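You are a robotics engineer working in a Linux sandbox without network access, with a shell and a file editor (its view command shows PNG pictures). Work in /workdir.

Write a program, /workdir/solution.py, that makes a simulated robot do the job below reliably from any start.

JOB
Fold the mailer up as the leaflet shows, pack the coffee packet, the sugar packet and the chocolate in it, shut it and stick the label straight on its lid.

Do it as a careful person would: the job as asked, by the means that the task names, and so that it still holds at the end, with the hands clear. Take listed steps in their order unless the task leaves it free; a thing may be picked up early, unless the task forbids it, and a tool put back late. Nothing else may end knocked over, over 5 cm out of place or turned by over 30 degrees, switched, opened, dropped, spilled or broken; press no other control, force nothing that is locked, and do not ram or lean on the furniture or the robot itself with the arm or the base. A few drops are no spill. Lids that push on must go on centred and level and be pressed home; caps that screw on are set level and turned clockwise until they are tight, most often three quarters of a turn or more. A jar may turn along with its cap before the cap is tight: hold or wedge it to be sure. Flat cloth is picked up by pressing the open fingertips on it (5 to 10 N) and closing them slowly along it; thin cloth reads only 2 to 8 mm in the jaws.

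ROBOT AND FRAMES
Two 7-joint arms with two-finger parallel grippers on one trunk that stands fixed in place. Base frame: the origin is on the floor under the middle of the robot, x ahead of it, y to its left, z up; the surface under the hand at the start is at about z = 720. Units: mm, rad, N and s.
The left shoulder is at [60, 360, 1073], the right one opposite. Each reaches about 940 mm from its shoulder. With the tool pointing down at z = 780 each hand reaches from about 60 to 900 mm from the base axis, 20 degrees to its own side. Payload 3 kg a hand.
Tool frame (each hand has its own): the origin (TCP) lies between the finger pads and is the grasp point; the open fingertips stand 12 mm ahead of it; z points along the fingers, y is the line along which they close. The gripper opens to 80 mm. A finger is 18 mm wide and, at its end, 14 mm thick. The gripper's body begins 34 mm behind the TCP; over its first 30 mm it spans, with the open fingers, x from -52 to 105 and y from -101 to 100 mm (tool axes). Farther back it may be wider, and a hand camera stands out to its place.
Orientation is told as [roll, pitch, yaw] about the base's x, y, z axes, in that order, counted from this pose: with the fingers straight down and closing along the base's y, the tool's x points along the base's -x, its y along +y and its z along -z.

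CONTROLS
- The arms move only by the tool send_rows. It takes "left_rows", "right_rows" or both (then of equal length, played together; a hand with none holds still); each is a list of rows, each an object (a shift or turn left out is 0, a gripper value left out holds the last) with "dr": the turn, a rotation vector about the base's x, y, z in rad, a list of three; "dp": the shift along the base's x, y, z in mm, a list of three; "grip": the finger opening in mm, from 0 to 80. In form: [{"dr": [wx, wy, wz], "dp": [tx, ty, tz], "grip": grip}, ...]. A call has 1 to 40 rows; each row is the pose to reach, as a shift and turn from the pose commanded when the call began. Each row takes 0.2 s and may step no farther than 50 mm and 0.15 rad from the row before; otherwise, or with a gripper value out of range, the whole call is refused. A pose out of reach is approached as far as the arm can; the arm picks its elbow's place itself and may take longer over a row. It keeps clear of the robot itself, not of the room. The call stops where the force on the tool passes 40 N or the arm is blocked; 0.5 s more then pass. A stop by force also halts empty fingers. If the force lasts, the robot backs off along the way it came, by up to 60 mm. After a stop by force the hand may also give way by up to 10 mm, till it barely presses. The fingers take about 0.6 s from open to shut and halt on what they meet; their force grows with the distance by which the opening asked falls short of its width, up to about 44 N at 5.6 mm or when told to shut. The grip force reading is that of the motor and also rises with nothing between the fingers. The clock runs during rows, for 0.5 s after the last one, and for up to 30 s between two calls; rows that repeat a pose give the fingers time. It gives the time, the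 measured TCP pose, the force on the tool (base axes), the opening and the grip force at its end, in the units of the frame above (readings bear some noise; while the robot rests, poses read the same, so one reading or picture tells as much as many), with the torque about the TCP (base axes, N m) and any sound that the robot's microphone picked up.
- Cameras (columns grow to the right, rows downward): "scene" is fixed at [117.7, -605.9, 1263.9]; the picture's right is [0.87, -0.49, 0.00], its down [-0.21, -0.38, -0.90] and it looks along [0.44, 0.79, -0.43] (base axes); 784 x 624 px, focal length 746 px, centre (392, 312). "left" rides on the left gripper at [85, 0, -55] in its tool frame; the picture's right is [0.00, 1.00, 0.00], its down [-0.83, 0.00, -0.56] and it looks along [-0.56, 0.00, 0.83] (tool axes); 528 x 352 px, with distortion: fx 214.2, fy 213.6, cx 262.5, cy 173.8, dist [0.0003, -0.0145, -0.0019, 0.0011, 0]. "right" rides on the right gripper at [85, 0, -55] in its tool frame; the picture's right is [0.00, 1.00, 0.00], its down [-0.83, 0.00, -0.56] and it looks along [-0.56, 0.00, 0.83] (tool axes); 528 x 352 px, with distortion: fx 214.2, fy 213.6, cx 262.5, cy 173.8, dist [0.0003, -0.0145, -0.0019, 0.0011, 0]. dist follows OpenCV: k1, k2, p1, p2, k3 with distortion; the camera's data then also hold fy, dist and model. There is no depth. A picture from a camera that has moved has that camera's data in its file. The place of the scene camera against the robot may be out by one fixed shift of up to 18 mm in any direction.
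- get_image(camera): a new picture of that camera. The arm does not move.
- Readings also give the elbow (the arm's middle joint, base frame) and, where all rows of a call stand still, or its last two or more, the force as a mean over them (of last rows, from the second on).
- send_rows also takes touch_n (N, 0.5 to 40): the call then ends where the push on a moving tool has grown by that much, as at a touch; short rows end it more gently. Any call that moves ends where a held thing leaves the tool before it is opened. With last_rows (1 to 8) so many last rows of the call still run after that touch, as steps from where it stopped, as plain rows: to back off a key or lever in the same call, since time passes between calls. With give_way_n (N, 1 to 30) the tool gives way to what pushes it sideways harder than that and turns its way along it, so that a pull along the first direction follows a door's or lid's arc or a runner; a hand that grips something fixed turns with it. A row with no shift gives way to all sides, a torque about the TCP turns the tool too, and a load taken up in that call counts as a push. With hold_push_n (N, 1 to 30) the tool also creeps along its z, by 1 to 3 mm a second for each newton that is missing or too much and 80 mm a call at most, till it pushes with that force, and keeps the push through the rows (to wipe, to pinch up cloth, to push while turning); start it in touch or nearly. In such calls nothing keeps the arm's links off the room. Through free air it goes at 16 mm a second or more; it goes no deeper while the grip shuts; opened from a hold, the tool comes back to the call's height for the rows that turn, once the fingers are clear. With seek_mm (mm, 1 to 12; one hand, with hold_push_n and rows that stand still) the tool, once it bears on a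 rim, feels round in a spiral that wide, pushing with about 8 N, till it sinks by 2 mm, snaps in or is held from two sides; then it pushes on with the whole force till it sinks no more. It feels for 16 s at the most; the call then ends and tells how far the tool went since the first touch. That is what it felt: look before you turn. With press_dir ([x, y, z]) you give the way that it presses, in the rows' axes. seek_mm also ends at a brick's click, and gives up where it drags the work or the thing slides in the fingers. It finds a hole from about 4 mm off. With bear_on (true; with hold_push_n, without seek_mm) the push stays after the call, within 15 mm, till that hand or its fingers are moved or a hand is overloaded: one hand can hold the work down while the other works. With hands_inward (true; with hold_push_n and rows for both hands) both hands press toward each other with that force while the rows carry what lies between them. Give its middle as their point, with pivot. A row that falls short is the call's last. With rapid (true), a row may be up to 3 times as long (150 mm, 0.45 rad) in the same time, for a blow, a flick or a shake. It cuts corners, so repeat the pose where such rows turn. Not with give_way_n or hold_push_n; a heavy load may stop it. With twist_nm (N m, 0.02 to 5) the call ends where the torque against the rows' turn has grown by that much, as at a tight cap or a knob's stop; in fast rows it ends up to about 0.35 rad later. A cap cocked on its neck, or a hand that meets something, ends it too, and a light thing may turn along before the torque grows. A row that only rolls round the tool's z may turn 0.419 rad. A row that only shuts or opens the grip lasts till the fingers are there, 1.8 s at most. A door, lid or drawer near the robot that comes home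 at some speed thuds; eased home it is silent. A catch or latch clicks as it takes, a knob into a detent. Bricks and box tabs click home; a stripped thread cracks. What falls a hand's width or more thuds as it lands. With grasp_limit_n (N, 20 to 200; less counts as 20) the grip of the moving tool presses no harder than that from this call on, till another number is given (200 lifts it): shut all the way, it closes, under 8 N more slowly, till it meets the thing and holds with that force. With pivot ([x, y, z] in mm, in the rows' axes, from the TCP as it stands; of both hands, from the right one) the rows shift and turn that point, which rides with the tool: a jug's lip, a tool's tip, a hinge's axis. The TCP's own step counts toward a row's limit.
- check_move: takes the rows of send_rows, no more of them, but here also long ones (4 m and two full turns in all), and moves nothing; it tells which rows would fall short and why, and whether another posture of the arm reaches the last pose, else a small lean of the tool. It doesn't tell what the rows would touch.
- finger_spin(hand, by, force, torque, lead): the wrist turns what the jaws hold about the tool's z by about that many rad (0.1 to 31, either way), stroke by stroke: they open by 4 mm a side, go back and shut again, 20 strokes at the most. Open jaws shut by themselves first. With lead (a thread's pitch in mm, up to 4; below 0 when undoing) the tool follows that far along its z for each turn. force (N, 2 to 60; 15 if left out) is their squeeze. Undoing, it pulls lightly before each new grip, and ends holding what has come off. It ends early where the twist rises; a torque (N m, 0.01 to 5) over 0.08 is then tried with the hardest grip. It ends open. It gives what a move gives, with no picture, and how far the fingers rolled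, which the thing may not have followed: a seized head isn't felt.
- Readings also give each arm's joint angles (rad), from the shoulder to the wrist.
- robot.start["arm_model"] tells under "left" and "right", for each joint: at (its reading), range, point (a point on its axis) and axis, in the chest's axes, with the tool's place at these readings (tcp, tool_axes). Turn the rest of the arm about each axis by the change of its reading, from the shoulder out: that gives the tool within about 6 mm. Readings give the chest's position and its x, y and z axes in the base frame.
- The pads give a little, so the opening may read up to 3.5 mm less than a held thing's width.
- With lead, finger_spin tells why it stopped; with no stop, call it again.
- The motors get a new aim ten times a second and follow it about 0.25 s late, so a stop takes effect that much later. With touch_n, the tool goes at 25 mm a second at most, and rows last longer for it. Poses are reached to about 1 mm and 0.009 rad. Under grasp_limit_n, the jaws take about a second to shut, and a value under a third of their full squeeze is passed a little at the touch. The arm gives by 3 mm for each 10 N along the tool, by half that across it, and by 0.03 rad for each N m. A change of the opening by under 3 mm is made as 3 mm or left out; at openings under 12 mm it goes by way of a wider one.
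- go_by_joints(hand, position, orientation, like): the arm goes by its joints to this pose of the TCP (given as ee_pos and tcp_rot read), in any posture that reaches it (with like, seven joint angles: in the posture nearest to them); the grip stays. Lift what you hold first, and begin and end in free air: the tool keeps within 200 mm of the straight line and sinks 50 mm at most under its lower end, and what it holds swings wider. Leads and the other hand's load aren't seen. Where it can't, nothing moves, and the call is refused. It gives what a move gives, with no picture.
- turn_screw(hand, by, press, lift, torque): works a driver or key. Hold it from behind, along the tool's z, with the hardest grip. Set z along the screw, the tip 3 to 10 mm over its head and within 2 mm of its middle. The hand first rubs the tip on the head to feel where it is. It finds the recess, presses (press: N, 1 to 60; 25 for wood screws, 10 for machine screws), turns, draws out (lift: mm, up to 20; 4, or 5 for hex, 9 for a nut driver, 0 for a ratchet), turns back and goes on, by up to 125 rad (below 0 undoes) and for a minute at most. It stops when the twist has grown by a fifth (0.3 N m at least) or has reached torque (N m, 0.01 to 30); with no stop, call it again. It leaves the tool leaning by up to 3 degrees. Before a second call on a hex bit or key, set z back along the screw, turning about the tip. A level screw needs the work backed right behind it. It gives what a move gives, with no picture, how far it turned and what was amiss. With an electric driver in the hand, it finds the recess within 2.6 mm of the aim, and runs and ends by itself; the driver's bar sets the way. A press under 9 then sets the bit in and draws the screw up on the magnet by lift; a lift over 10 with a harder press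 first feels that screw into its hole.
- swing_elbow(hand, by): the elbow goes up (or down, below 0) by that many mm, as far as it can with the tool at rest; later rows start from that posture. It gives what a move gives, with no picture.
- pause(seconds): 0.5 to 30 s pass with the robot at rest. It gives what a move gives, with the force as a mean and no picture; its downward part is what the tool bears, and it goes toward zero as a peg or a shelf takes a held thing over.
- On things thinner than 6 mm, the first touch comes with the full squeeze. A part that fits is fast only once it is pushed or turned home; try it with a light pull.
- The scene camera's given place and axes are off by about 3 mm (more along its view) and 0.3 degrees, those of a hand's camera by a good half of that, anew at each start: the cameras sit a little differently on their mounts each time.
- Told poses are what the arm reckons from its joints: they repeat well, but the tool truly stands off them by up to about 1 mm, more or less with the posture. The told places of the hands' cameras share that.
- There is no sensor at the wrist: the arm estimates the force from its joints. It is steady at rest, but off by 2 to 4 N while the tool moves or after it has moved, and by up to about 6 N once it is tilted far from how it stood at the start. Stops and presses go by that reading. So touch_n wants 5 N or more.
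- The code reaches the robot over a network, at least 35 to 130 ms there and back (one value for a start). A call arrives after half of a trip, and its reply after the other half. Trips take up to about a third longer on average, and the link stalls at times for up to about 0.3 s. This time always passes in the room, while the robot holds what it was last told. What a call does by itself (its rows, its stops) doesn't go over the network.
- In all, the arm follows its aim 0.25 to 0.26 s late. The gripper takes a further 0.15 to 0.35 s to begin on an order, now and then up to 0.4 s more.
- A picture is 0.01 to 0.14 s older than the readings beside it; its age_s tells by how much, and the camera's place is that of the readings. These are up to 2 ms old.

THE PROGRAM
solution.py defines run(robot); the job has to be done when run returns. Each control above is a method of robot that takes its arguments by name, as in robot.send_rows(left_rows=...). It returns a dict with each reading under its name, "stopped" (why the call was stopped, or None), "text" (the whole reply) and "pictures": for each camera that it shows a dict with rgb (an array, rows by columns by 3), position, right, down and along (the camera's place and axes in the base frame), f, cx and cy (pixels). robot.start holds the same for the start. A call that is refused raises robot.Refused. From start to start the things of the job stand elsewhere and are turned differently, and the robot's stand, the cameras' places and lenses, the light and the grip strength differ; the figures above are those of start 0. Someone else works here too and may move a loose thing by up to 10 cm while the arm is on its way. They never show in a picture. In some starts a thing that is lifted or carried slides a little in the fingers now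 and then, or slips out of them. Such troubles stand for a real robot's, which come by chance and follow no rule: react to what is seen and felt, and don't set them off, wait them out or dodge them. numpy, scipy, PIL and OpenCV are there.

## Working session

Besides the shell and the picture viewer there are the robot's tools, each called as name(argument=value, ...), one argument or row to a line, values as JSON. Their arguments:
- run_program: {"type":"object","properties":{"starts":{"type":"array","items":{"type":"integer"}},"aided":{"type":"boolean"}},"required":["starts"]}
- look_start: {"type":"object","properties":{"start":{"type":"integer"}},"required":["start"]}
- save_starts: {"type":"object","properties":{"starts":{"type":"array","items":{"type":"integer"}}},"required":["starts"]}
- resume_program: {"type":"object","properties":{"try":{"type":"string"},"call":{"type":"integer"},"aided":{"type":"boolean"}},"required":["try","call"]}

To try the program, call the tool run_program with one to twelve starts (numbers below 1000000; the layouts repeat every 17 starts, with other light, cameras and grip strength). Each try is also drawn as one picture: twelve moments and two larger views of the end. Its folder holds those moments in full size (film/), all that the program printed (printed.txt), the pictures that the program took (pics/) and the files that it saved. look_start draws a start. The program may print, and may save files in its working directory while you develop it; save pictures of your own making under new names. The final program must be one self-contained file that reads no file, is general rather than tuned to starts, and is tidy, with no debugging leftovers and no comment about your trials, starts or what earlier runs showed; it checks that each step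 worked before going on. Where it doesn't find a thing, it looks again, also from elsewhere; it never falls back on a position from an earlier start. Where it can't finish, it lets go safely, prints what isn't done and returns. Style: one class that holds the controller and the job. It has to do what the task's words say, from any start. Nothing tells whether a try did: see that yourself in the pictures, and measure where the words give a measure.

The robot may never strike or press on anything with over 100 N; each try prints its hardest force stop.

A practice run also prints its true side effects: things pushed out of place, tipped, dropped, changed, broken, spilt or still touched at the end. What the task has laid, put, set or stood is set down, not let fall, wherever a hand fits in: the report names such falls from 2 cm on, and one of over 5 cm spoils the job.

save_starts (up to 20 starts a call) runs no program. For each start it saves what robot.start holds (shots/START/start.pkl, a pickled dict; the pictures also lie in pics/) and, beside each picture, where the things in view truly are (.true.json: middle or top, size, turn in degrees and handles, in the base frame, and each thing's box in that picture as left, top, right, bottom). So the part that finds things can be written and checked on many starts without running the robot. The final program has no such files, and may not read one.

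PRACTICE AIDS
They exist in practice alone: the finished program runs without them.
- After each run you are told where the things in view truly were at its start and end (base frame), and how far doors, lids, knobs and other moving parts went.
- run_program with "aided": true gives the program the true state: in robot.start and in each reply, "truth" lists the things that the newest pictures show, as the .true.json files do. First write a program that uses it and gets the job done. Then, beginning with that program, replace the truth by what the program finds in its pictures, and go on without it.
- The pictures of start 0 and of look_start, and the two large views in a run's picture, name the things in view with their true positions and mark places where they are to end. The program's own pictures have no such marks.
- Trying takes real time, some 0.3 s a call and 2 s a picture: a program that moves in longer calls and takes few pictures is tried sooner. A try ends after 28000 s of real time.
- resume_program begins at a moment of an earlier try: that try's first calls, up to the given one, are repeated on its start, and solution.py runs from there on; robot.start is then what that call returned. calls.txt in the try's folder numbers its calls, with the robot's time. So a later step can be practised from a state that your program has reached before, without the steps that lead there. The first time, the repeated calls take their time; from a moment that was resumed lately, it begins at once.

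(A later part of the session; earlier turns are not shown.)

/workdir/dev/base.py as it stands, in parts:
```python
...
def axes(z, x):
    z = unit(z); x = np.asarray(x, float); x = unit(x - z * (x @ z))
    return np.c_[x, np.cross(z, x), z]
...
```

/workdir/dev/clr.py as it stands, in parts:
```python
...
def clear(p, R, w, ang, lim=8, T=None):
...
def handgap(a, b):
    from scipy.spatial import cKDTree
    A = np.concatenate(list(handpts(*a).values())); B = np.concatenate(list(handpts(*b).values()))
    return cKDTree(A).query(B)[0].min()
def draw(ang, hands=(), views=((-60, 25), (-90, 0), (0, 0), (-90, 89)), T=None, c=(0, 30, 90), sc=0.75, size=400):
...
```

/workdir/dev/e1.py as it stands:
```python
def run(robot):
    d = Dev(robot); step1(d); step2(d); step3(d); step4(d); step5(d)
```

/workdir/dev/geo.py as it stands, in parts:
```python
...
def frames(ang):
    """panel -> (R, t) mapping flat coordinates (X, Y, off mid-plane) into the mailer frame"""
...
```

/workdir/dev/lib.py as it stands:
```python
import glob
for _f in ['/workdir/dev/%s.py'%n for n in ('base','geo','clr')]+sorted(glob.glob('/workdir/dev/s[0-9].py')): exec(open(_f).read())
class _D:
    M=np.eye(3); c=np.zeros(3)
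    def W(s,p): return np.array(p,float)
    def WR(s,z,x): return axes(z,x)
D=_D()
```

```bash
cd /workdir; cat > dev/s3.py <<'E'
def mkR(az,lean,roll):
    az,lean,roll=np.radians([az,lean,roll])
    return Rot.from_rotvec(np.array([-np.sin(az),np.cos(az),0])*lean).as_matrix()@Rot.from_euler('z',roll).as_matrix()@axes([0,0,-1],[1,0,0])
def mirror_pose(P,sx=1,sy=1):
    S=np.diag([sx,sy,1.]); R=S@P[1]
    if sx*sy<0: R=R*[1,-1,1]
    return S@P[0],R,P[2]
def earpose(f,wall,K=((-1,38,188,78,55),(-11,43,150,60,38))):
    k=np.clip(f/110,0,1); az,le,ro,w,h=np.array(K[0])*(1-k)+np.array(K[1])*k; R=mkR(az,le,ro)
    tips=np.array([(x,w/2+y,12.2) for x in(-9,9) for y in(0,14)])
    Q,t=frames({'back':wall,'bearR':f})['bearR']; c=Q@[155,69+h,-1.5]+t
    kk=tips@R.T@Q[:,2]; wt=np.exp((kk-kk.max())/2)
    return c-R@(wt@tips/wt.sum()),R,w
E
cat > dev/t3.py <<'E'
exec(open('/workdir/dev/lib.py').read())
import sys; sys.path.insert(0,'/workdir/dev'); from kin import ARM
M=rot(EZ,-90); c=np.array([450,-36,720.]); rows=[]
for name,sx,sy,wall in(('bearR',1,1,79),('fearR',1,-1,90),('bearL',-1,1,79),('fearL',-1,-1,90)):
  h='right' if sx>0 else 'left'; q=np.array([0.3,0.3,0,2,0,1,1.5*sx])*[sx,1,1,1,1,1,1]
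  for f in (-12,30,70,110):
    P=mirror_pose(earpose(f,wall),sx,sy); ang={'back':79,'front':90,name:f,'wingL':8}
    H=(np.array([-45*sx,-69,49.5]),axes([0,0,-1],[-sx,0,0]),3)
    q,e1,e2=ARM[h].ik(c+M@P[0],M@P[1],q)
    print(name,f,P[0],clear(*P,ang,9),'gap %.0f'%handgap(P,H),q,'%.1f %.2f'%(e1,e2))
    if name=='bearR' and f in(-12,110): rows.append(draw(ang,[P,H],views=((-60,25),(-90,0),(-90,89)),c=(60,30,100),sc=0.8))
cv2.imwrite('/workdir/view/a.png',np.vstack(rows))
E
python dev/t3.py
```

```text
bearR -12 [167.9  52.9  57. ] f+/bearR:-1.5 gap 121 [-0.1  0.5  0.4  2.4  1.3  0.5  0.4] 0.0 0.00
bearR 30 [161.8  18.1  58.8] f+/bearR:-0.1 gap 112 [-0.2  0.4  0.4  2.5  1.4  0.5  0.4] 0.0 0.00
bearR 70 [129.8  -3.8  60.5] body/fearR:7.6 f+/bearR:-0.1 gap 90 [-0.1  0.4  0.5  2.5  1.7  0.5  0.5] 0.0 0.00
bearR 110 [88.5 -7.  58.8] body/front:2.6 body/fearR:1.8 body/wingR:4.6 f+/bearR:-0.3 gap 39 [-0.1  0.4  0.5  2.5  1.9  0.4  0.6] 0.0 0.00
fearR -12 [164.5 -42.   62.9] f-/fearR:-1.3 gap 101 [0.  0.3 0.3 2.6 1.5 0.6 0.5] 0.0 0.00
fearR 30 [161.5  -8.   55.5] f-/fearR:-0.2 gap 102 [0.  0.4 0.2 2.5 1.4 0.6 0.4] 0.0 0.00
fearR 70 [129.8  13.1  52.5] body/bearR:2.2 body/wingR:-1.5 f-/fearR:-0.1 gap 81 [0.  0.4 0.3 2.4 1.3 0.6 0.3] 0.0 0.00
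fearR 110 [88.5 15.  50.4] body/back:-0.1 body/lid:-1.2 body/bearR:0 body/wingR:-1.5 f-/fearR:-0.3 gap 51 [0.1 0.5 0.3 2.4 1.3 0.6 0.1] 0.0 0.00
bearL -12 [-167.9   52.9   57. ] f-/bearL:-1.5 gap 121 [0.1 0.5 0.3 2.3 1.4 0.5 0.4] 0.0 0.00
bearL 30 [-161.8   18.1   58.8] f-/bearL:-0.1 gap 112 [0.1 0.4 0.3 2.4 1.6 0.5 0.5] 0.0 0.00
bearL 70 [-129.8   -3.8   60.5] body/fearL:7.6 body/wingL:8.8 f-/bearL:-0.1 gap 90 [0.1 0.4 0.4 2.4 1.8 0.4 0.5] 0.0 0.00
bearL 110 [-88.5  -7.   58.8] body/front:2.6 body/fearL:1.8 body/wingL:3.3 f-/bearL:-0.3 gap 39 [0.2 0.5 0.4 2.4 2.  0.4 0.6] 0.0 0.00
fearL -12 [-164.5  -42.    62.9] f+/fearL:-1.3 gap 101 [0.2 0.3 0.3 2.6 1.7 0.5 0.6] 0.0 0.00
fearL 30 [-161.5   -8.    55.5] f+/fearL:-0.2 gap 102 [0.2 0.4 0.3 2.5 1.5 0.5 0.5] 0.0 0.00
fearL 70 [-129.8   13.1   52.5] body/bearL:2.2 body/wingL:-1.5 f+/fearL:-0.1 gap 81 [0.2 0.5 0.3 2.4 1.4 0.6 0.4] 0.0 0.00
fearL 110 [-88.5  15.   50.4] body/back:-0.1 body/lid:-1.2 body/bearL:0 body/wingL:-1.3 f+/fearL:-0.3 gap 51 [0.2 0.5 0.3 2.3 1.4 0.6 0.2] 0.0 0.00
```

View /workdir/view/a.png

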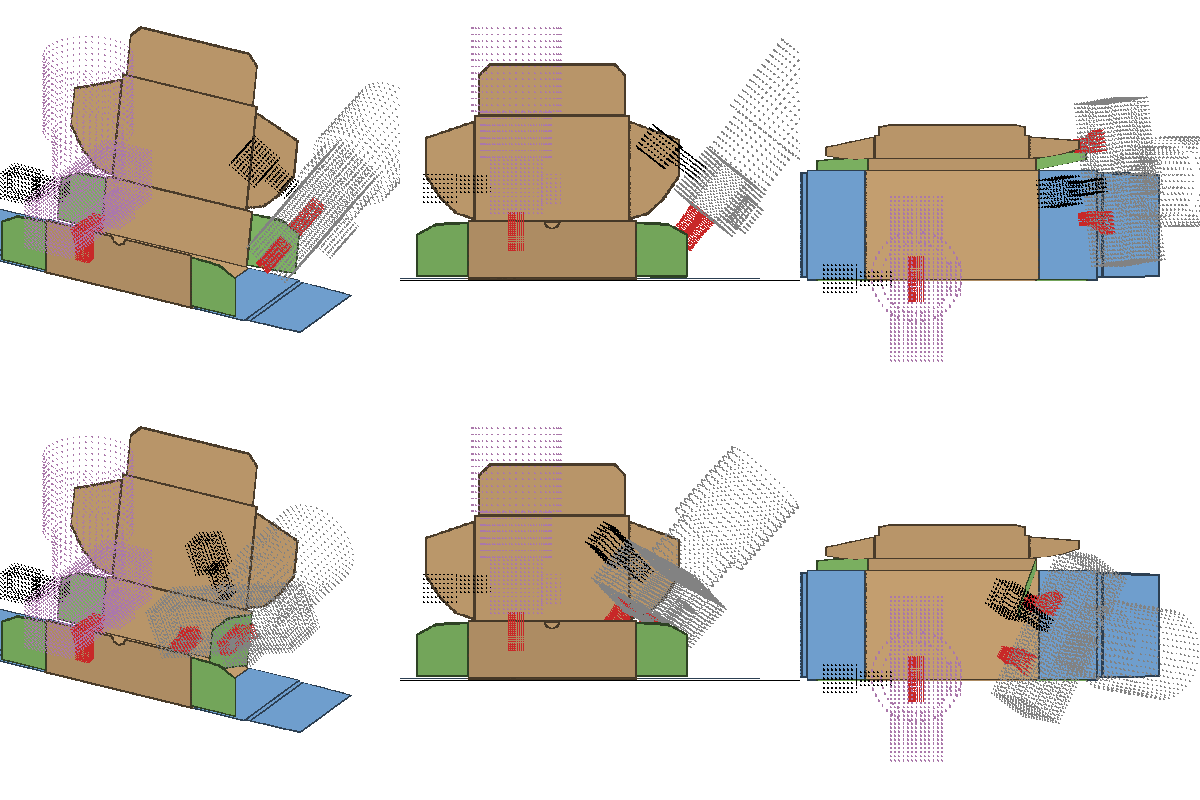

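```bash
cd /workdir; ls dev runs | tail -70; cat dev/mk.sh; cat dev/base.py dev/geo.py
```

```text
dev:
base.py
cam.py
clr.py
e024.py
e1.py
geo.py
kin.py
lib.py
log1.pkl
mk.sh
model.py
mont.py
opt1.py
opt2.py
s1.py
s2.py
s3.py
t1.py
t2.py
t3.py
tail.sh

runs:
002_start0
003_start0
004_start0
005_start7
006_start7
007_start7
008_start7
009_start7
010_start7
011_start7
012_start7
013_start7
014_start7
015_start7
016_start7
017_start7
018_start7
019_start7
020_start7
021_start7
022_start3
022_start4
022_start5
023_start4
024_start7
025_start7
026_start7
027_start7
028_start7
029_start7
030_start7
031_start7
032_start7
033_start7
034_start7
035_start7
036_start7
037_start7
038_start7
039_start7
#!/bin/bash
cd /workdir; cat dev/base.py dev/geo.py dev/clr.py dev/s[0-9].py dev/e1.py > solution.py; python -c "import ast;ast.parse(open('solution.py').read())"
import numpy as np, cv2, pickle
from scipy.spatial.transform import Rotation as Rot
R0 = np.diag([-1.0, 1.0, -1.0])
np.set_printoptions(suppress=True, linewidth=200, precision=1)
def unit(v):
    v = np.asarray(v, float); return v / np.linalg.norm(v)
def rpy(r): return Rot.from_euler('xyz', r).as_matrix() @ R0
def axes(z, x):
    z = unit(z); x = np.asarray(x, float); x = unit(x - z * (x @ z))
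    return np.c_[x, np.cross(z, x), z]
class Dev:
    def __init__(s, robot):
        s.r = robot; s.last = robot.start; s.cmd = {}; s.loaded = set()
        for h in ('left', 'right'): s.cmd[h] = s.pose(h)
    def pose(s, h):
        return np.array(s.last[h + '_ee_pos'], float), rpy(s.last[h + '_tcp_rot'])
    def send(s, paths, **kw):
        # paths: hand -> list of (p,R,grip)
        if len(paths) == 1:
            (h, path), = paths.items()
            full = []; prev = s.cmd[h]
            for q in path: full += s.line(prev, q[:2], q[2], 48, 0.148)[:-1] + [q]; prev = q
            paths = {h: full}
            for o in s.loaded - {h}: paths[o] = [(*s.cmd[o], None)]
        n = max(len(v) for v in paths.values())
        for i in range(0, n, 40):
            a = {}
            for h, path in paths.items():
                path = list(path) + [path[-1]] * (n - len(path))
                p0, r0 = s.cmd[h]; rows = []
                for p, R, g in path[i:i + 40]:
                    row = {'dp': [float(v) for v in p - p0], 'dr': [float(v) for v in Rot.from_matrix(R @ r0.T).as_rotvec()]}
                    if g is not None: row['grip'] = float(g)
                    rows.append(row)
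                a[h + '_rows'] = rows
            s.last = s.r.send_rows(**a, **kw)
            short = [l for l in s.last['text'].split('\n') if 'out of reach' in l]
            for l in s.last['text'].split('\n'):
                if 'sound' in l or 'heard' in l or 'click' in l: print('SOUND', l[:120])
            for h, path in paths.items():
                path = list(path) + [path[-1]] * (n - len(path))
                s.cmd[h] = path[i:i + 40][-1][:2]
                p, R = s.pose(h)
                if ((s.last['stopped'] or short) and len(set(id(q[0]) for q in path)) > 1) or h not in s.loaded: s.cmd[h] = (p, R)
            if short: print('SHORT', short[0][:260])
            if s.last['stopped'] and 'as much as' not in s.last['stopped']: print('STOP', s.last['stopped'][:85])
            if s.last['stopped'] or short: break
        return s.last
    def line(s, a, b, g=None, step=45, turn=0.14):
        rv = Rot.from_matrix(b[1] @ a[1].T).as_rotvec(); d = np.asarray(b[0], float) - a[0]
        n = max(1, int(np.ceil(max(np.linalg.norm(d) / step, np.linalg.norm(rv) / turn))))
        return [(a[0] + d * k / n, Rot.from_rotvec(rv * k / n).as_matrix() @ a[1], g) for k in range(1, n + 1)]
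    def split(s, h, R):
        z = R[:, 2]; ax = np.cross([0, 0, -1], z); n = np.linalg.norm(ax)
        lean = ax / max(n, 1e-9) * np.arctan2(n, -z[2])
        Q = Rot.from_rotvec(-lean).as_matrix() @ R @ R0; yaw = np.arctan2(Q[1, 0], Q[0, 0])
        mid = np.radians(90 if h == 'right' else 10)
        return lean, mid + (yaw - mid + np.pi) % (2 * np.pi) - np.pi
    def way(s, h, a, b, g=None, step=45, turn=0.14):
        (l0, y0), (l1, y1) = s.split(h, a[1]), s.split(h, b[1]); d = np.asarray(b[0], float) - a[0]
        n = max(1, int(np.ceil(max(np.linalg.norm(d) / step, np.hypot(np.linalg.norm(l1 - l0), y1 - y0) / turn * 1.02))))
        while True:
            P = [(a[0] + d * t, Rot.from_rotvec(l0 + (l1 - l0) * t).as_matrix() @ Rot.from_euler('z', y0 + (y1 - y0) * t).as_matrix() @ R0, g) for t in np.arange(n + 1) / n]
            if max(Rot.from_matrix(u[1] @ v[1].T).magnitude() for u, v in zip(P, P[1:])) <= turn + 0.005: return P[1:]
            n += 1
    def go(s, h, p, R=None, g=None, step=45, turn=0.14, **kw):
        R = s.cmd[h][1] if R is None else R
        return s.send({h: s.way(h, s.cmd[h], (np.array(p, float), R), g, step, turn)}, **kw)
    def pic(s, c):
        r = s.r.get_image(camera=c); s.lastpic = r
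        return r['pictures'][c] if 'pictures' in r else r
    def camgo(s, h, campos, along, right):
        along = unit(along); right = unit(np.array(right) - along * (along @ np.array(right))); down = np.cross(along, right)
        C = np.c_[right, down, along]; T = np.array([[0, 1, 0], [-.8263, 0, -.5633], [-.5633, 0, .8263]]).T
        R = Rot.from_matrix(C @ T.T).as_matrix()
        return s.go(h, np.array(campos) - R @ np.array([85, 0, -55.]), R)
    # ---- mailer frame helpers (aided)
    def truth(s, cams=('scene',), show=True):
        T = {}
        for c in cams:
            s.pic(c)
            for t in s.lastpic['truth']: T[t['name']] = t
        if show:
            print('  T', {n.replace('mailer ', ''): t['now'] for n, t in T.items() if 'now' in t and abs(t['now']) > 0.4}, (T['mailer']['centre'], T['mailer']['yaw'], T['mailer']['tilt']) if 'mailer' in T else None)
        return T
    def setframe(s, c, yaw):
        s.c = np.array([c[0], c[1], 720.]); s.M = Rot.from_euler('z', yaw, degrees=True).as_matrix()
    def W(s, p): return s.c + s.M @ np.array(p, float)
    def WR(s, z, x): return s.M @ axes(z, x)
    def rep(s, h, tag=''):
        p, R = s.pose(h)
        print(tag, h, 't', s.last['time'], 'p', s.M.T @ (p - s.c), 'F', s.M.T @ np.array(s.last[h + '_contact_force']), 'w', s.last[h + '_gripper_width'], 'q', ' '.join('%.1f' % v for v in s.last[h + '_joint angles']))
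    def mgo(s, h, p, R=None, **kw):
        return s.go(h, s.W(p), R, **kw)
    def go2(s, L, Rr, step=45, turn=0.14, hold=0, **kw):
        tg = {'left': L, 'right': Rr}; n = 1
        for h in tg:
            t = tg[h]; tg[h] = (s.W(t[0]), s.cmd[h][1] if len(t) < 2 or t[1] is None else t[1], t[2] if len(t) > 2 else None)
            n = max(n, len(s.line(s.cmd[h], tg[h][:2], None, step, turn)))
        paths = {}
        for h in tg:
            a = s.cmd[h]; b = tg[h]; rv = Rot.from_matrix(b[1] @ a[1].T).as_rotvec()
            paths[h] = [(a[0] + (b[0] - a[0]) * k / n, Rot.from_rotvec(rv * k / n).as_matrix() @ a[1], b[2]) for k in list(range(1, n + 1)) + [n] * hold]
        return s.send(paths, **kw)
    def loc(s, h): return s.M.T @ (s.pose(h)[0] - s.c)
# ---- mailer model (mailer frame: X right, Y toward the lid, z up from the table)
def mirror(half): return half + [(-x, y) for x, y in half[::-1]]
PANELS = {
    'base': (None, None, None, mirror([(108.3, -69), (108.3, 69)])),
    'front': ('base', (0, -69), (0, -1), mirror([(105, -69), (105, -141.5), (10, -141.5), (7, -134.5), (0.1, -131.5)])),
    'back': ('base', (0, 69), (0, 1), mirror([(105, 69), (105, 142)])),
    'lid': ('back', (0, 142), (0, 1), mirror([(96.7, 142), (96.7, 276.6)])),
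    'tuck': ('lid', (0, 276.6), (0, 1), mirror([(91.5, 276.6), (91.5, 328), (78, 342)])),
}
for _s, _n in ((1, 'R'), (-1, 'L')):
    for _name, _par, _x, _poly in (
            ('fear', 'front', 105, [(105, -72), (169, -72), (169, -124), (145, -137), (105, -139)]),
            ('bear', 'back', 105, [(105, 72), (169, 72), (169, 124), (145, 137), (105, 139)]),
            ('wing', 'lid', 96.7, [(96.7, 145), (120, 152), (140, 171), (159, 200), (159, 246), (96.7, 269)]),
            ('outer', 'base', 108.3, [(108.3, -69), (181.2, -69), (181.2, 69), (108.3, 69)]),
            ('top', 'outer' + _n, 181.2, [(181.2, -65.5), (188.1, -65.5), (188.1, 65.5), (181.2, 65.5)]),
            ('inner', 'top' + _n, 188.1, [(188.1, -65.5), (259, -63), (259, 63), (188.1, 65.5)])):
        PANELS[_name + _n] = (_par, (_s * _x, 0), (_s, 0), [(_s * x, y) for x, y in _poly])
def frames(ang):
    """panel -> (R, t) mapping flat coordinates (X, Y, off mid-plane) into the mailer frame"""
    F = {'base': (np.eye(3), np.array([0, 0, 1.5]))}
    for n, (par, piv, out, _) in PANELS.items():
        if par:
            Q = Rot.from_rotvec(np.cross([*out, 0], [0, 0, 1]) * np.radians(ang.get(n, 0))).as_matrix()
            piv = np.array([*piv, 0.]); R, t = F[par]
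            F[n] = (R @ Q, R @ (piv - Q @ piv) + t)
    return F
def spot(ang, panel, p):
    R, t = frames(ang)[panel]; return R @ np.array(p, float) + t
TN = {'front': 'front wall', 'back': 'back wall', 'lid': 'lid', 'tuck': 'tuck flap'}
for _n, _w in (('R', 'right'), ('L', 'left')):
    for _a, _b in (('fear', 'front ear'), ('bear', 'back ear'), ('wing', 'lid wing'), ('outer', 'outer wall'), ('top', 'wall top'), ('inner', 'inner wall')):
        TN[_a + _n] = _w + ' ' + _b
def rot(axis, deg): return Rot.from_rotvec(unit(axis) * np.radians(deg)).as_matrix()
EX, EY, EZ = np.eye(3)
def proj(p, P):
    P = np.atleast_2d(P) - p['position']; z = P @ p['along']; x = P @ p['right'] / z; y = P @ p['down'] / z
    if 'dist' in p:
        k1, k2, p1, p2, k3 = p['dist']; r2 = x * x + y * y; g = 1 + k1 * r2 + k2 * r2 * r2 + k3 * r2 ** 3
        x, y = x * g + 2 * p1 * x * y + p2 * (r2 + 2 * x * x), y * g + p1 * (r2 + 2 * y * y) + 2 * p2 * x * y
    return np.c_[p['f'] * x + p['cx'], p.get('fy', p['f']) * y + p['cy']]
def table_edge(p, ys):
    xs = np.arange(150, 460, 1.0); X, Y = np.meshgrid(xs, ys)
    uv = proj(p, np.c_[X.ravel(), Y.ravel(), np.full(X.size, 720.)]).astype(np.float32).reshape(*X.shape, 2)
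    im = cv2.remap(p['rgb'], uv[..., 0], uv[..., 1], cv2.INTER_LINEAR).astype(float) + 3
    f = np.median(np.log(im[..., 1] / im[..., 2]), 0); g = np.convolve(f, [1] * 8 + [-1] * 8, 'valid')
    return xs[np.argmax(g) + 8] - 0.5
def locate(d, cams=('left', 'right')):
    T = d.truth(cams, False); A = []; B = []
    for k, (x, y) in {'front': (0, -105.25), 'back': (0, 105.5), 'outerL': (-144.7, 0), 'outerR': (144.7, 0)}.items():
        t = T.get('mailer ' + TN[k])
        if t: A.append({'front': (0, -69), 'back': (0, 69), 'outerL': (-108.3, 0), 'outerR': (108.3, 0)}[k]); B.append(t['pivot'][:2])
    A.append((0, 0)); B.append(T['mailer']['centre'][:2]); A = np.array(A); B = np.array(B)
    a = A - A.mean(0); b = B - B.mean(0); yaw = np.arctan2((a[:, 0] * b[:, 1] - a[:, 1] * b[:, 0]).sum(), (a * b).sum())
    if len(A) < 3: yaw = np.radians(T['mailer']['yaw'])
    d.yaw = np.degrees(yaw); d.setframe(B.mean(0) - rot(EZ, d.yaw)[:2, :2] @ A.mean(0), d.yaw)
    d.ang = {**getattr(d, 'ang', {}), **{k: T['mailer ' + n]['now'] for k, n in TN.items() if 'mailer ' + n in T}}
    print('  at', d.c[:2], '%.1f' % d.yaw, 'z', T['mailer']['centre'][2], 'tilt', T['mailer']['tilt'], {k: v for k, v in d.ang.items() if abs(v) > 1.5 and 'mailer ' + TN[k] in T})
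    return T
def drag(d, goal, gyaw):
    for it in range(5):
        e = np.array([goal[0], goal[1], 720]) - d.c; ey = gyaw - d.yaw
        if np.linalg.norm(e) < 4 and abs(ey) < 1.2: return
        pts = {'left': np.array([-140, 30, 0.]), 'right': np.array([140, 30, 0.])}
        RL, RR = d.WR([0, 0, -1], [-1, 0, 0]), d.WR([0, 0, -1], [1, 0, 0])
        d.go2((pts['left'] + [0, 0, 80], RL, 0), (pts['right'] + [0, 0, 80], RR, 0))
        d.go2((pts['left'] + [0, 0, 28],), (pts['right'] + [0, 0, 28],))
        d.go2((pts['left'] + [0, 0, 16.5],), (pts['right'] + [0, 0, 16.5],), step=3)
        d.send({h: [(*d.cmd[h], None)] * 4 for h in pts}, hold_push_n=14, press_dir=[0, 0, -1])
        mv = {h: (np.array([goal[0], goal[1], 720]) + rot(EZ, gyaw) @ pts[h] - d.W(pts[h])) * 1.45 for h in pts}
        k = min(1, 70 / max(np.linalg.norm(v) for v in mv.values())); n = int(max(np.linalg.norm(v) for v in mv.values()) * k / 6) + 1
        for h in pts: d.cmd[h] = d.pose(h)
        d.send({h: [(d.cmd[h][0] + mv[h] * k * i / n, d.cmd[h][1], None) for i in range(1, n + 1)] for h in pts}, hold_push_n=14, press_dir=[0, 0, -1])
        for h in pts: d.cmd[h] = d.pose(h)
        d.go2((pts['left'] + [0, 0, 130],), (pts['right'] + [0, 0, 130],))
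        locate(d)
PIV = {'front': ((0, -69), (-1, 0)), 'back': ((0, 69), (1, 0)), 'outerL': ((-108.3, 0), (0, 1)), 'outerR': ((108.3, 0), (0, -1))}
def see(d, cams=('scene', 'left', 'right'), tag='', keep=False):
    """aided: full pose and angles"""
    T = d.truth(cams, False); A = []; B = []
    for k, (p, ax) in PIV.items():
        t = T.get('mailer ' + TN[k])
        if t:
            for s in (-40, 40): A.append(np.array([*p, 1.5]) + s * np.array([*ax, 0])); B.append(np.array(t['pivot']) + s * np.array(t['axis']))
    if 'mailer' in T: A.append([0, 0, 1.5]); B.append(T['mailer']['centre'])
    d.ang = {**getattr(d, 'ang', {}), **{k: T['mailer ' + n]['now'] for k, n in TN.items() if 'mailer ' + n in T}}
    if len(A) >= 3:
        A = np.array(A, float); B = np.array(B, float)
        Q = Rot.align_vectors(B - B.mean(0), A - A.mean(0))[0].as_matrix(); t = B.mean(0) - Q @ A.mean(0)
        d.full = (Q, t); e = Rot.from_matrix(Q).as_euler('xyz', degrees=True)
        if not keep: d.yaw = e[2]; d.setframe(t, e[2])
        print(tag, 't%.0f' % d.last['time'], t, e, ' '.join('%s%s%.0f' % (k, '=' if 'mailer ' + TN[k] in T else '~', v) for k, v in d.ang.items() if abs(v) > 1.5))
    else: print(tag, 'no pose', d.ang)
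    return T
def force(d, h): return d.M.T @ np.array(d.last[h + '_contact_force'])
def press(d, h, p, R, g=None, n=18):
    d.loaded.discard(h)
    d.mgo(h, [p[0], p[1], 90], R, g=g); d.mgo(h, [p[0], p[1], 26]); f0 = force(d, h)[2]
    d.mgo(h, [p[0], p[1], 10], step=2, touch_n=8); d.loaded.add(h)
    for k in range(3):
        f = force(d, h)[2] - f0
        if f > n - 3: break
        d.go(h, d.cmd[h][0] - [0, 0, (n - f) / 3.0], step=2)
    print('press', force(d, h), d.loc(h), k)
def free(d, h, up=70):
    d.go(h, d.cmd[h][0] + [0, 0, up]); d.loaded.discard(h); d.cmd[h] = d.pose(h)
def wait(d, s): d.send({h: [(*d.cmd[h], None)] * int(s * 5) for h in d.cmd})
```

```bash
cd /workdir; cat dev/clr.py dev/s1.py dev/s2.py dev/s3.py dev/e1.py; cat runs/039_start7/calls.txt | tail -50
```

```text
# clearance model of a hand against the mailer panels (mailer frame)
def _box(x, y, z, st=5):
    g = [np.linspace(a, b, max(2, int((b - a) / st) + 1)) for a, b in (x, y, z)]
    P = np.stack(np.meshgrid(*g, indexing='ij'), -1); m = np.ones(P.shape[:3], bool); m[1:-1, 1:-1, 1:-1] = False
    return P[m]
def _cyl(r, z, st=8):
    a = np.arange(0, 2 * np.pi, st / r); zz = np.arange(z[0], z[1] + 1, st)
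    return np.array([(r * np.cos(t), r * np.sin(t), h) for t in a for h in zz])
HANDPARTS = {'body': _box((-32, 32), (-102, 102), (-100, -34)), 'block': _box((-55, -32), (-20, 20), (-82, -46)),
             'cam': np.r_[_box((75, 116), (-17, 17), (-82, -48)), _box((32, 75), (-8, 8), (-80, -60))],
             'link': np.r_[_cyl(44, (-160, -100)), _cyl(56, (-265, -160))]}
def fingers(w):
    P = _box((-8.8, 8.8), (0, 14), (-34, 12.2), 2.5); P[:, 1] *= 1 + np.clip(-P[:, 2] - 8, 0, 26) / 26 * 0.85
    P[:, 1] += w / 2
    return {'f+': P, 'f-': P * [1, -1, 1]}
def polydist(Q, poly):
    poly = np.array(poly, float); a = poly; b = np.roll(poly, -1, 0); e = b - a
    d = Q[:, None, :2] - a; t = np.clip((d * e).sum(-1) / np.maximum((e * e).sum(-1), 1e-9), 0, 1)
    d2 = ((d - t[..., None] * e) ** 2).sum(-1).min(1)
    y = Q[:, 1:2]; cr = ((a[:, 1] > y) != (b[:, 1] > y)) & (Q[:, :1] < a[:, 0] + e[:, 0] * (y - a[:, 1]) / np.where(e[:, 1] == 0, 1e-9, e[:, 1]))
    d2[cr.sum(1) % 2 == 1] = 0
    return np.sqrt(d2 + Q[:, 2] ** 2) - 1.5
def handpts(p, R, w): return {k: P @ R.T + p for k, P in {**HANDPARTS, **fingers(w)}.items()}
def clear(p, R, w, ang, lim=8, T=None):
    F = frames(ang); out = []
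    for k, P in handpts(np.array(p, float), R, w).items():
        if P[:, 2].min() < lim: out.append((k, 'table', round(P[:, 2].min(), 1)))
        if T is not None: P = (P - T[1]) @ T[0]
        for n, (Q, t) in F.items():
            L = (P - t) @ Q; L = L[np.abs(L[:, 2]) < lim + 1.5]
            if len(L):
                m = polydist(L, PANELS[n][3]).min()
                if m < lim: out.append((k, n, round(m, 1)))
    return ' '.join('%s/%s:%g' % o for o in out)
def handgap(a, b):
    from scipy.spatial import cKDTree
    A = np.concatenate(list(handpts(*a).values())); B = np.concatenate(list(handpts(*b).values()))
    return cKDTree(A).query(B)[0].min()
def draw(ang, hands=(), views=((-60, 25), (-90, 0), (0, 0), (-90, 89)), T=None, c=(0, 30, 90), sc=0.75, size=400):
    ims = []
    for az, el in views:
        az, el = np.radians([az, el]); v = np.array([np.cos(az) * np.cos(el), np.sin(az) * np.cos(el), np.sin(el)])
        r = np.array([-np.sin(az), np.cos(az), 0]); u = np.cross(v, r)
        P = []; C = []
        for i, (n, (Q, t)) in enumerate(frames(ang).items()):
            poly = np.array(PANELS[n][3], float); lo, hi = poly.min(0), poly.max(0)
            G = np.stack(np.meshgrid(np.arange(lo[0], hi[0] + 1, 1.), np.arange(lo[1], hi[1] + 1, 1.), [0.]), -1).reshape(-1, 3)
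            m = np.zeros((int(hi[1] - lo[1]) + 3, int(hi[0] - lo[0]) + 3), np.uint8); pl = np.round(poly - lo).astype(np.int32)
            cv2.fillPoly(m, [pl], 1); cv2.polylines(m, [pl], True, 2, 2)
            k = m[np.round(G[:, 1] - lo[1]).astype(int), np.round(G[:, 0] - lo[0]).astype(int)]; G = G[k > 0] @ Q.T + t; k = k[k > 0]
            if T is not None: G = G @ T[0].T + T[1]
            base = np.array([(120, 170, 210), (110, 200, 140), (220, 170, 120)][1 if 'ear' in n else 2 if n[:3] in ('out', 'top', 'inn') else 0]) * (0.65 + 0.35 * abs(Q[:, 2] @ unit([.3, -.5, .8])))
            P.append(G); C.append(np.where(k[:, None] == 2, base * 0.4, base))
        for j, h in enumerate(hands):
            for k, G in handpts(np.array(h[0], float), h[1], h[2]).items():
                G = np.concatenate([G + o for o in np.eye(3) * 1.0]); P.append(G); C.append(np.tile((40, 40, 200) if k[0] == 'f' else (0, 0, 0) if k == 'cam' else [(130, 130, 130), (170, 120, 170)][j], (len(G), 1)))
        P = np.concatenate(P) - c; C = np.concatenate(C); o = np.argsort(P @ v)
        im = np.full((size, size, 3), 255, np.uint8); x = (size / 2 + sc * P[o] @ r).astype(int); y = (size / 2 - sc * P[o] @ u).astype(int)
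        ok = (x >= 0) & (x < size) & (y >= 0) & (y < size); im[y[ok], x[ok]] = C[o][ok]
        if el == 0: cv2.line(im, (0, int(size / 2 + sc * c[2])), (size, int(size / 2 + sc * c[2])), (0, 0, 0))
        ims.append(im)
    return np.hstack(ims)
def under(d,th,p,X,Y,w,lid):
    a={'back':th,'lid':lid,'wingL':w}
    c=spot(a,'wingL' if X<-97 else 'lid',[X,Y,-1.5]); Q=frames(a)['lid'][0]; P=np.radians(p)
    R=Q@axes([np.cos(P),0,-np.sin(P)],[0,0,1])
    return d.W(c-R@[9,0,12]),d.M@R,0
def wingpose(d,th):
    K=[20,35,50,65,80,140]
    return under(d,th,np.interp(th,K,[20,10,-2,-22,-32,-35]),np.interp(th,K,[-126,-123,-121,-112,-107,-107]),np.interp(th,K,[236,236,236,236,225,195]),np.interp(th,K,[18,14,12,8,8,8]),np.interp(th,K,[9,12,10,7,5,8]))
def step1(d):
    locate(d,('scene',))
    d.go('left',[480,d.c[1]+200,950],axes([0,0,-1],[0,1,0])); d.go('right',[400,d.c[1]-200,950],axes([0,0,-1],[0,-1,0]))
    edge=table_edge(d.pic('right'),np.arange(-270,-200,5.)+d.c[1]); print('edge',edge)
    drag(d,(edge+141.5-50,d.c[1]),-90)
    Ye=edge-d.c[0]
    d.mgo('left',[-260,200,200],d.WR([0.8,0,-.6],[0,-1,0]))
    p,R,_=wingpose(d,20); d.go('left',p+d.M@[-70,0,90],R,0)
    RH=d.WR([0,0,-1],[0,-1,0])
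    d.mgo('right',[0,-138,130],RH,g=80); d.mgo('right',[0,-138,26]); d.mgo('right',[0,-138,15-0.5*(129+Ye)],step=3)
    see(d,tag='seesaw',keep=True)
    d.go('left',p+d.M@[-60,0,10]); d.go('left',p,step=15)
    d.mgo('right',[0,-138,30],step=3); d.mgo('right',[0,-138,90]); see(d,tag='let go',keep=True)
    press(d,'right',[0,0],d.WR([0,np.sin(.3),-np.cos(.3)],[0,-1,0]),80); see(d,tag='held')
def arc(d,a,b): d.send({'left':[wingpose(d,t) for t in np.linspace(a,b,int(abs(b-a)/5)+1)]})
def step2(d):
    a=20
    for b in (100,):
        arc(d,a,b); a=b; see(d,tag=b,keep=True)
    wait(d,10); arc(d,100,45); see(d,tag='rest')
    free(d,'right'); press(d,'right',[238,10],d.WR([0,0,-1],[1,0,0]),80); see(d,tag='held')
    arc(d,45,140); see(d,tag=140,keep=True)
    wait(d,20)
    arc(d,140,72)
    p,R=d.cmd['left']; d.go('left',p+d.M@[-120,15,60]); see(d,tag='rest')
def dirv(a): a=np.radians(a); return np.array([0,-np.cos(a),np.sin(a)])
def step3(d):
    # tip the blank back by its lid
    b=d.ang['back']+d.ang['lid']*0.7
    free(d,'right'); RH=d.WR([0,0,-1],[0,-1,0])
    def tip(t,r=250):
        t=np.radians(t); return d.W([20,69+r*np.cos(t)-10.5*np.sin(t),1.5+r*np.sin(t)+12+2*np.cos(t)]),RH,0
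    d.mgo('left',[-330,-60,300],d.WR([0,0,-1],[-1,0,0]),g=80)
    d.mgo('right',[225,-40,290],RH,g=0); d.go('right',tip(b+15)[0])
    d.send({'right':[tip(t) for t in np.linspace(b+15,18,22)]})
    d.mgo('right',[150,250,300]); d.mgo('right',[300,0,300],d.WR([0,0,-1],[1,0,0]))
def flatframe(d):
    Q,t=d.full; B=Q@[0,69,1.5]+t; d.setframe(B-d.M@[0,69,0],d.yaw); return -Rot.from_matrix(Q).as_euler('xyz',degrees=True)[0]
def step4(d):
    see(d,tag='tipped'); tau=flatframe(d)
    def hold(tau,om,g,h=48,up=0): return d.W(np.array([-45,69,1.5+up])+138*dirv(tau)+h*dirv(om)),d.WR(-dirv(om),[-1,0,0]),g
    om=max(tau,72)
    p,R,_=hold(tau,tau,70); R=hold(tau,om,70)[1]
    d.go('left',p+[0,0,70],R,70); d.go('left',p,step=15); d.go('left',p,g=0); d.rep('left'); see(d,tag='pinched',keep=True)
    d.send({'left':[hold(t,np.interp(t,[0,tau],[90,om]),0,up=np.interp(t,[0,20],[6,0])) for t in np.linspace(tau,0,18)]}); see(d,tag='down',keep=True); print(force(d,'left'))
    d.setframe([440,d.c[1]],-90); d.go('left',*hold(0,90,0,up=6),step=15); d.go('left',*hold(0,90,0,up=-4),step=2,touch_n=6); print(force(d,'left'),d.loc('left')); see(d,tag='set')
    press(d,'right',[238,10],d.WR([0,0,-1],[1,0,0]),80)
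def frontpush(d,th,h=52,g=30):
    lean=np.interp(th,[90,140],[0,15]); R=axes([0,np.sin(np.radians(lean)),-np.cos(np.radians(lean))],[-1,0,0])
    c=spot({'front':th},'front',[-45,-69-h,-1.5]); s=np.sign(R[1,1])
    return d.W(c-R@[0,-s*g/2,12]),d.M@R,g
def step5(d):
    d.go('left',d.cmd['left'][0],g=30)
    d.send({'left':[frontpush(d,t,np.interp(t,[90,110],[38,52])) for t in np.linspace(90,143,12)]}); see(d,tag='front',keep=True); print(force(d,'left'))
    wait(d,20)
    d.send({'left':[frontpush(d,t) for t in np.linspace(143,100,8)]+[frontpush(d,t,g=60) for t in (90,80,70)]})
    d.go('left',d.cmd['left'][0]+[0,0,60]); see(d,tag='rest')
def mkR(az,lean,roll):
    az,lean,roll=np.radians([az,lean,roll])
    return Rot.from_rotvec(np.array([-np.sin(az),np.cos(az),0])*lean).as_matrix()@Rot.from_euler('z',roll).as_matrix()@axes([0,0,-1],[1,0,0])
def mirror_pose(P,sx=1,sy=1):
    S=np.diag([sx,sy,1.]); R=S@P[1]
    if sx*sy<0: R=R*[1,-1,1]
    return S@P[0],R,P[2]
def earpose(f,wall,K=((-1,38,188,78,55),(-11,43,150,60,38))):
    k=np.clip(f/110,0,1); az,le,ro,w,h=np.array(K[0])*(1-k)+np.array(K[1])*k; R=mkR(az,le,ro)
    tips=np.array([(x,w/2+y,12.2) for x in(-9,9) for y in(0,14)])
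    Q,t=frames({'back':wall,'bearR':f})['bearR']; c=Q@[155,69+h,-1.5]+t
    kk=tips@R.T@Q[:,2]; wt=np.exp((kk-kk.max())/2)
    return c-R@(wt@tips/wt.sum()),R,w
def run(robot):
    d = Dev(robot); step1(d); step2(d); step3(d); step4(d); step5(d)
66 90.8 s send_rows
67 99.4 s send_rows
68 104.0 s send_rows
69 107.3 s send_rows
70 109.2 s send_rows
71 109.3 s get_image
72 109.3 s get_image
73 109.4 s get_image
74 110.4 s send_rows
75 114.2 s send_rows
76 117.3 s send_rows
77 119.0 s send_rows
78 123.9 s send_rows
79 125.8 s send_rows
80 128.9 s send_rows
81 128.9 s get_image
82 129.0 s get_image
83 129.1 s get_image
84 131.8 s send_rows
85 134.1 s send_rows
86 135.4 s send_rows
87 135.5 s get_image
88 135.6 s get_image
89 135.6 s get_image
90 139.8 s send_rows
91 139.8 s get_image
92 139.9 s get_image
93 140.0 s get_image
94 141.0 s send_rows
95 142.7 s send_rows
96 142.8 s get_image
97 142.9 s get_image
98 142.9 s get_image
99 144.8 s send_rows
100 145.8 s send_rows
101 148.1 s send_rows
102 149.3 s send_rows
103 150.4 s send_rows
104 153.4 s send_rows
105 153.4 s get_image
106 153.5 s get_image
107 153.6 s get_image
108 162.1 s send_rows
109 170.7 s send_rows
110 175.3 s send_rows
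111 178.0 s send_rows
112 179.1 s send_rows
113 179.2 s get_image
114 179.2 s get_image
115 179.3 s get_image
```

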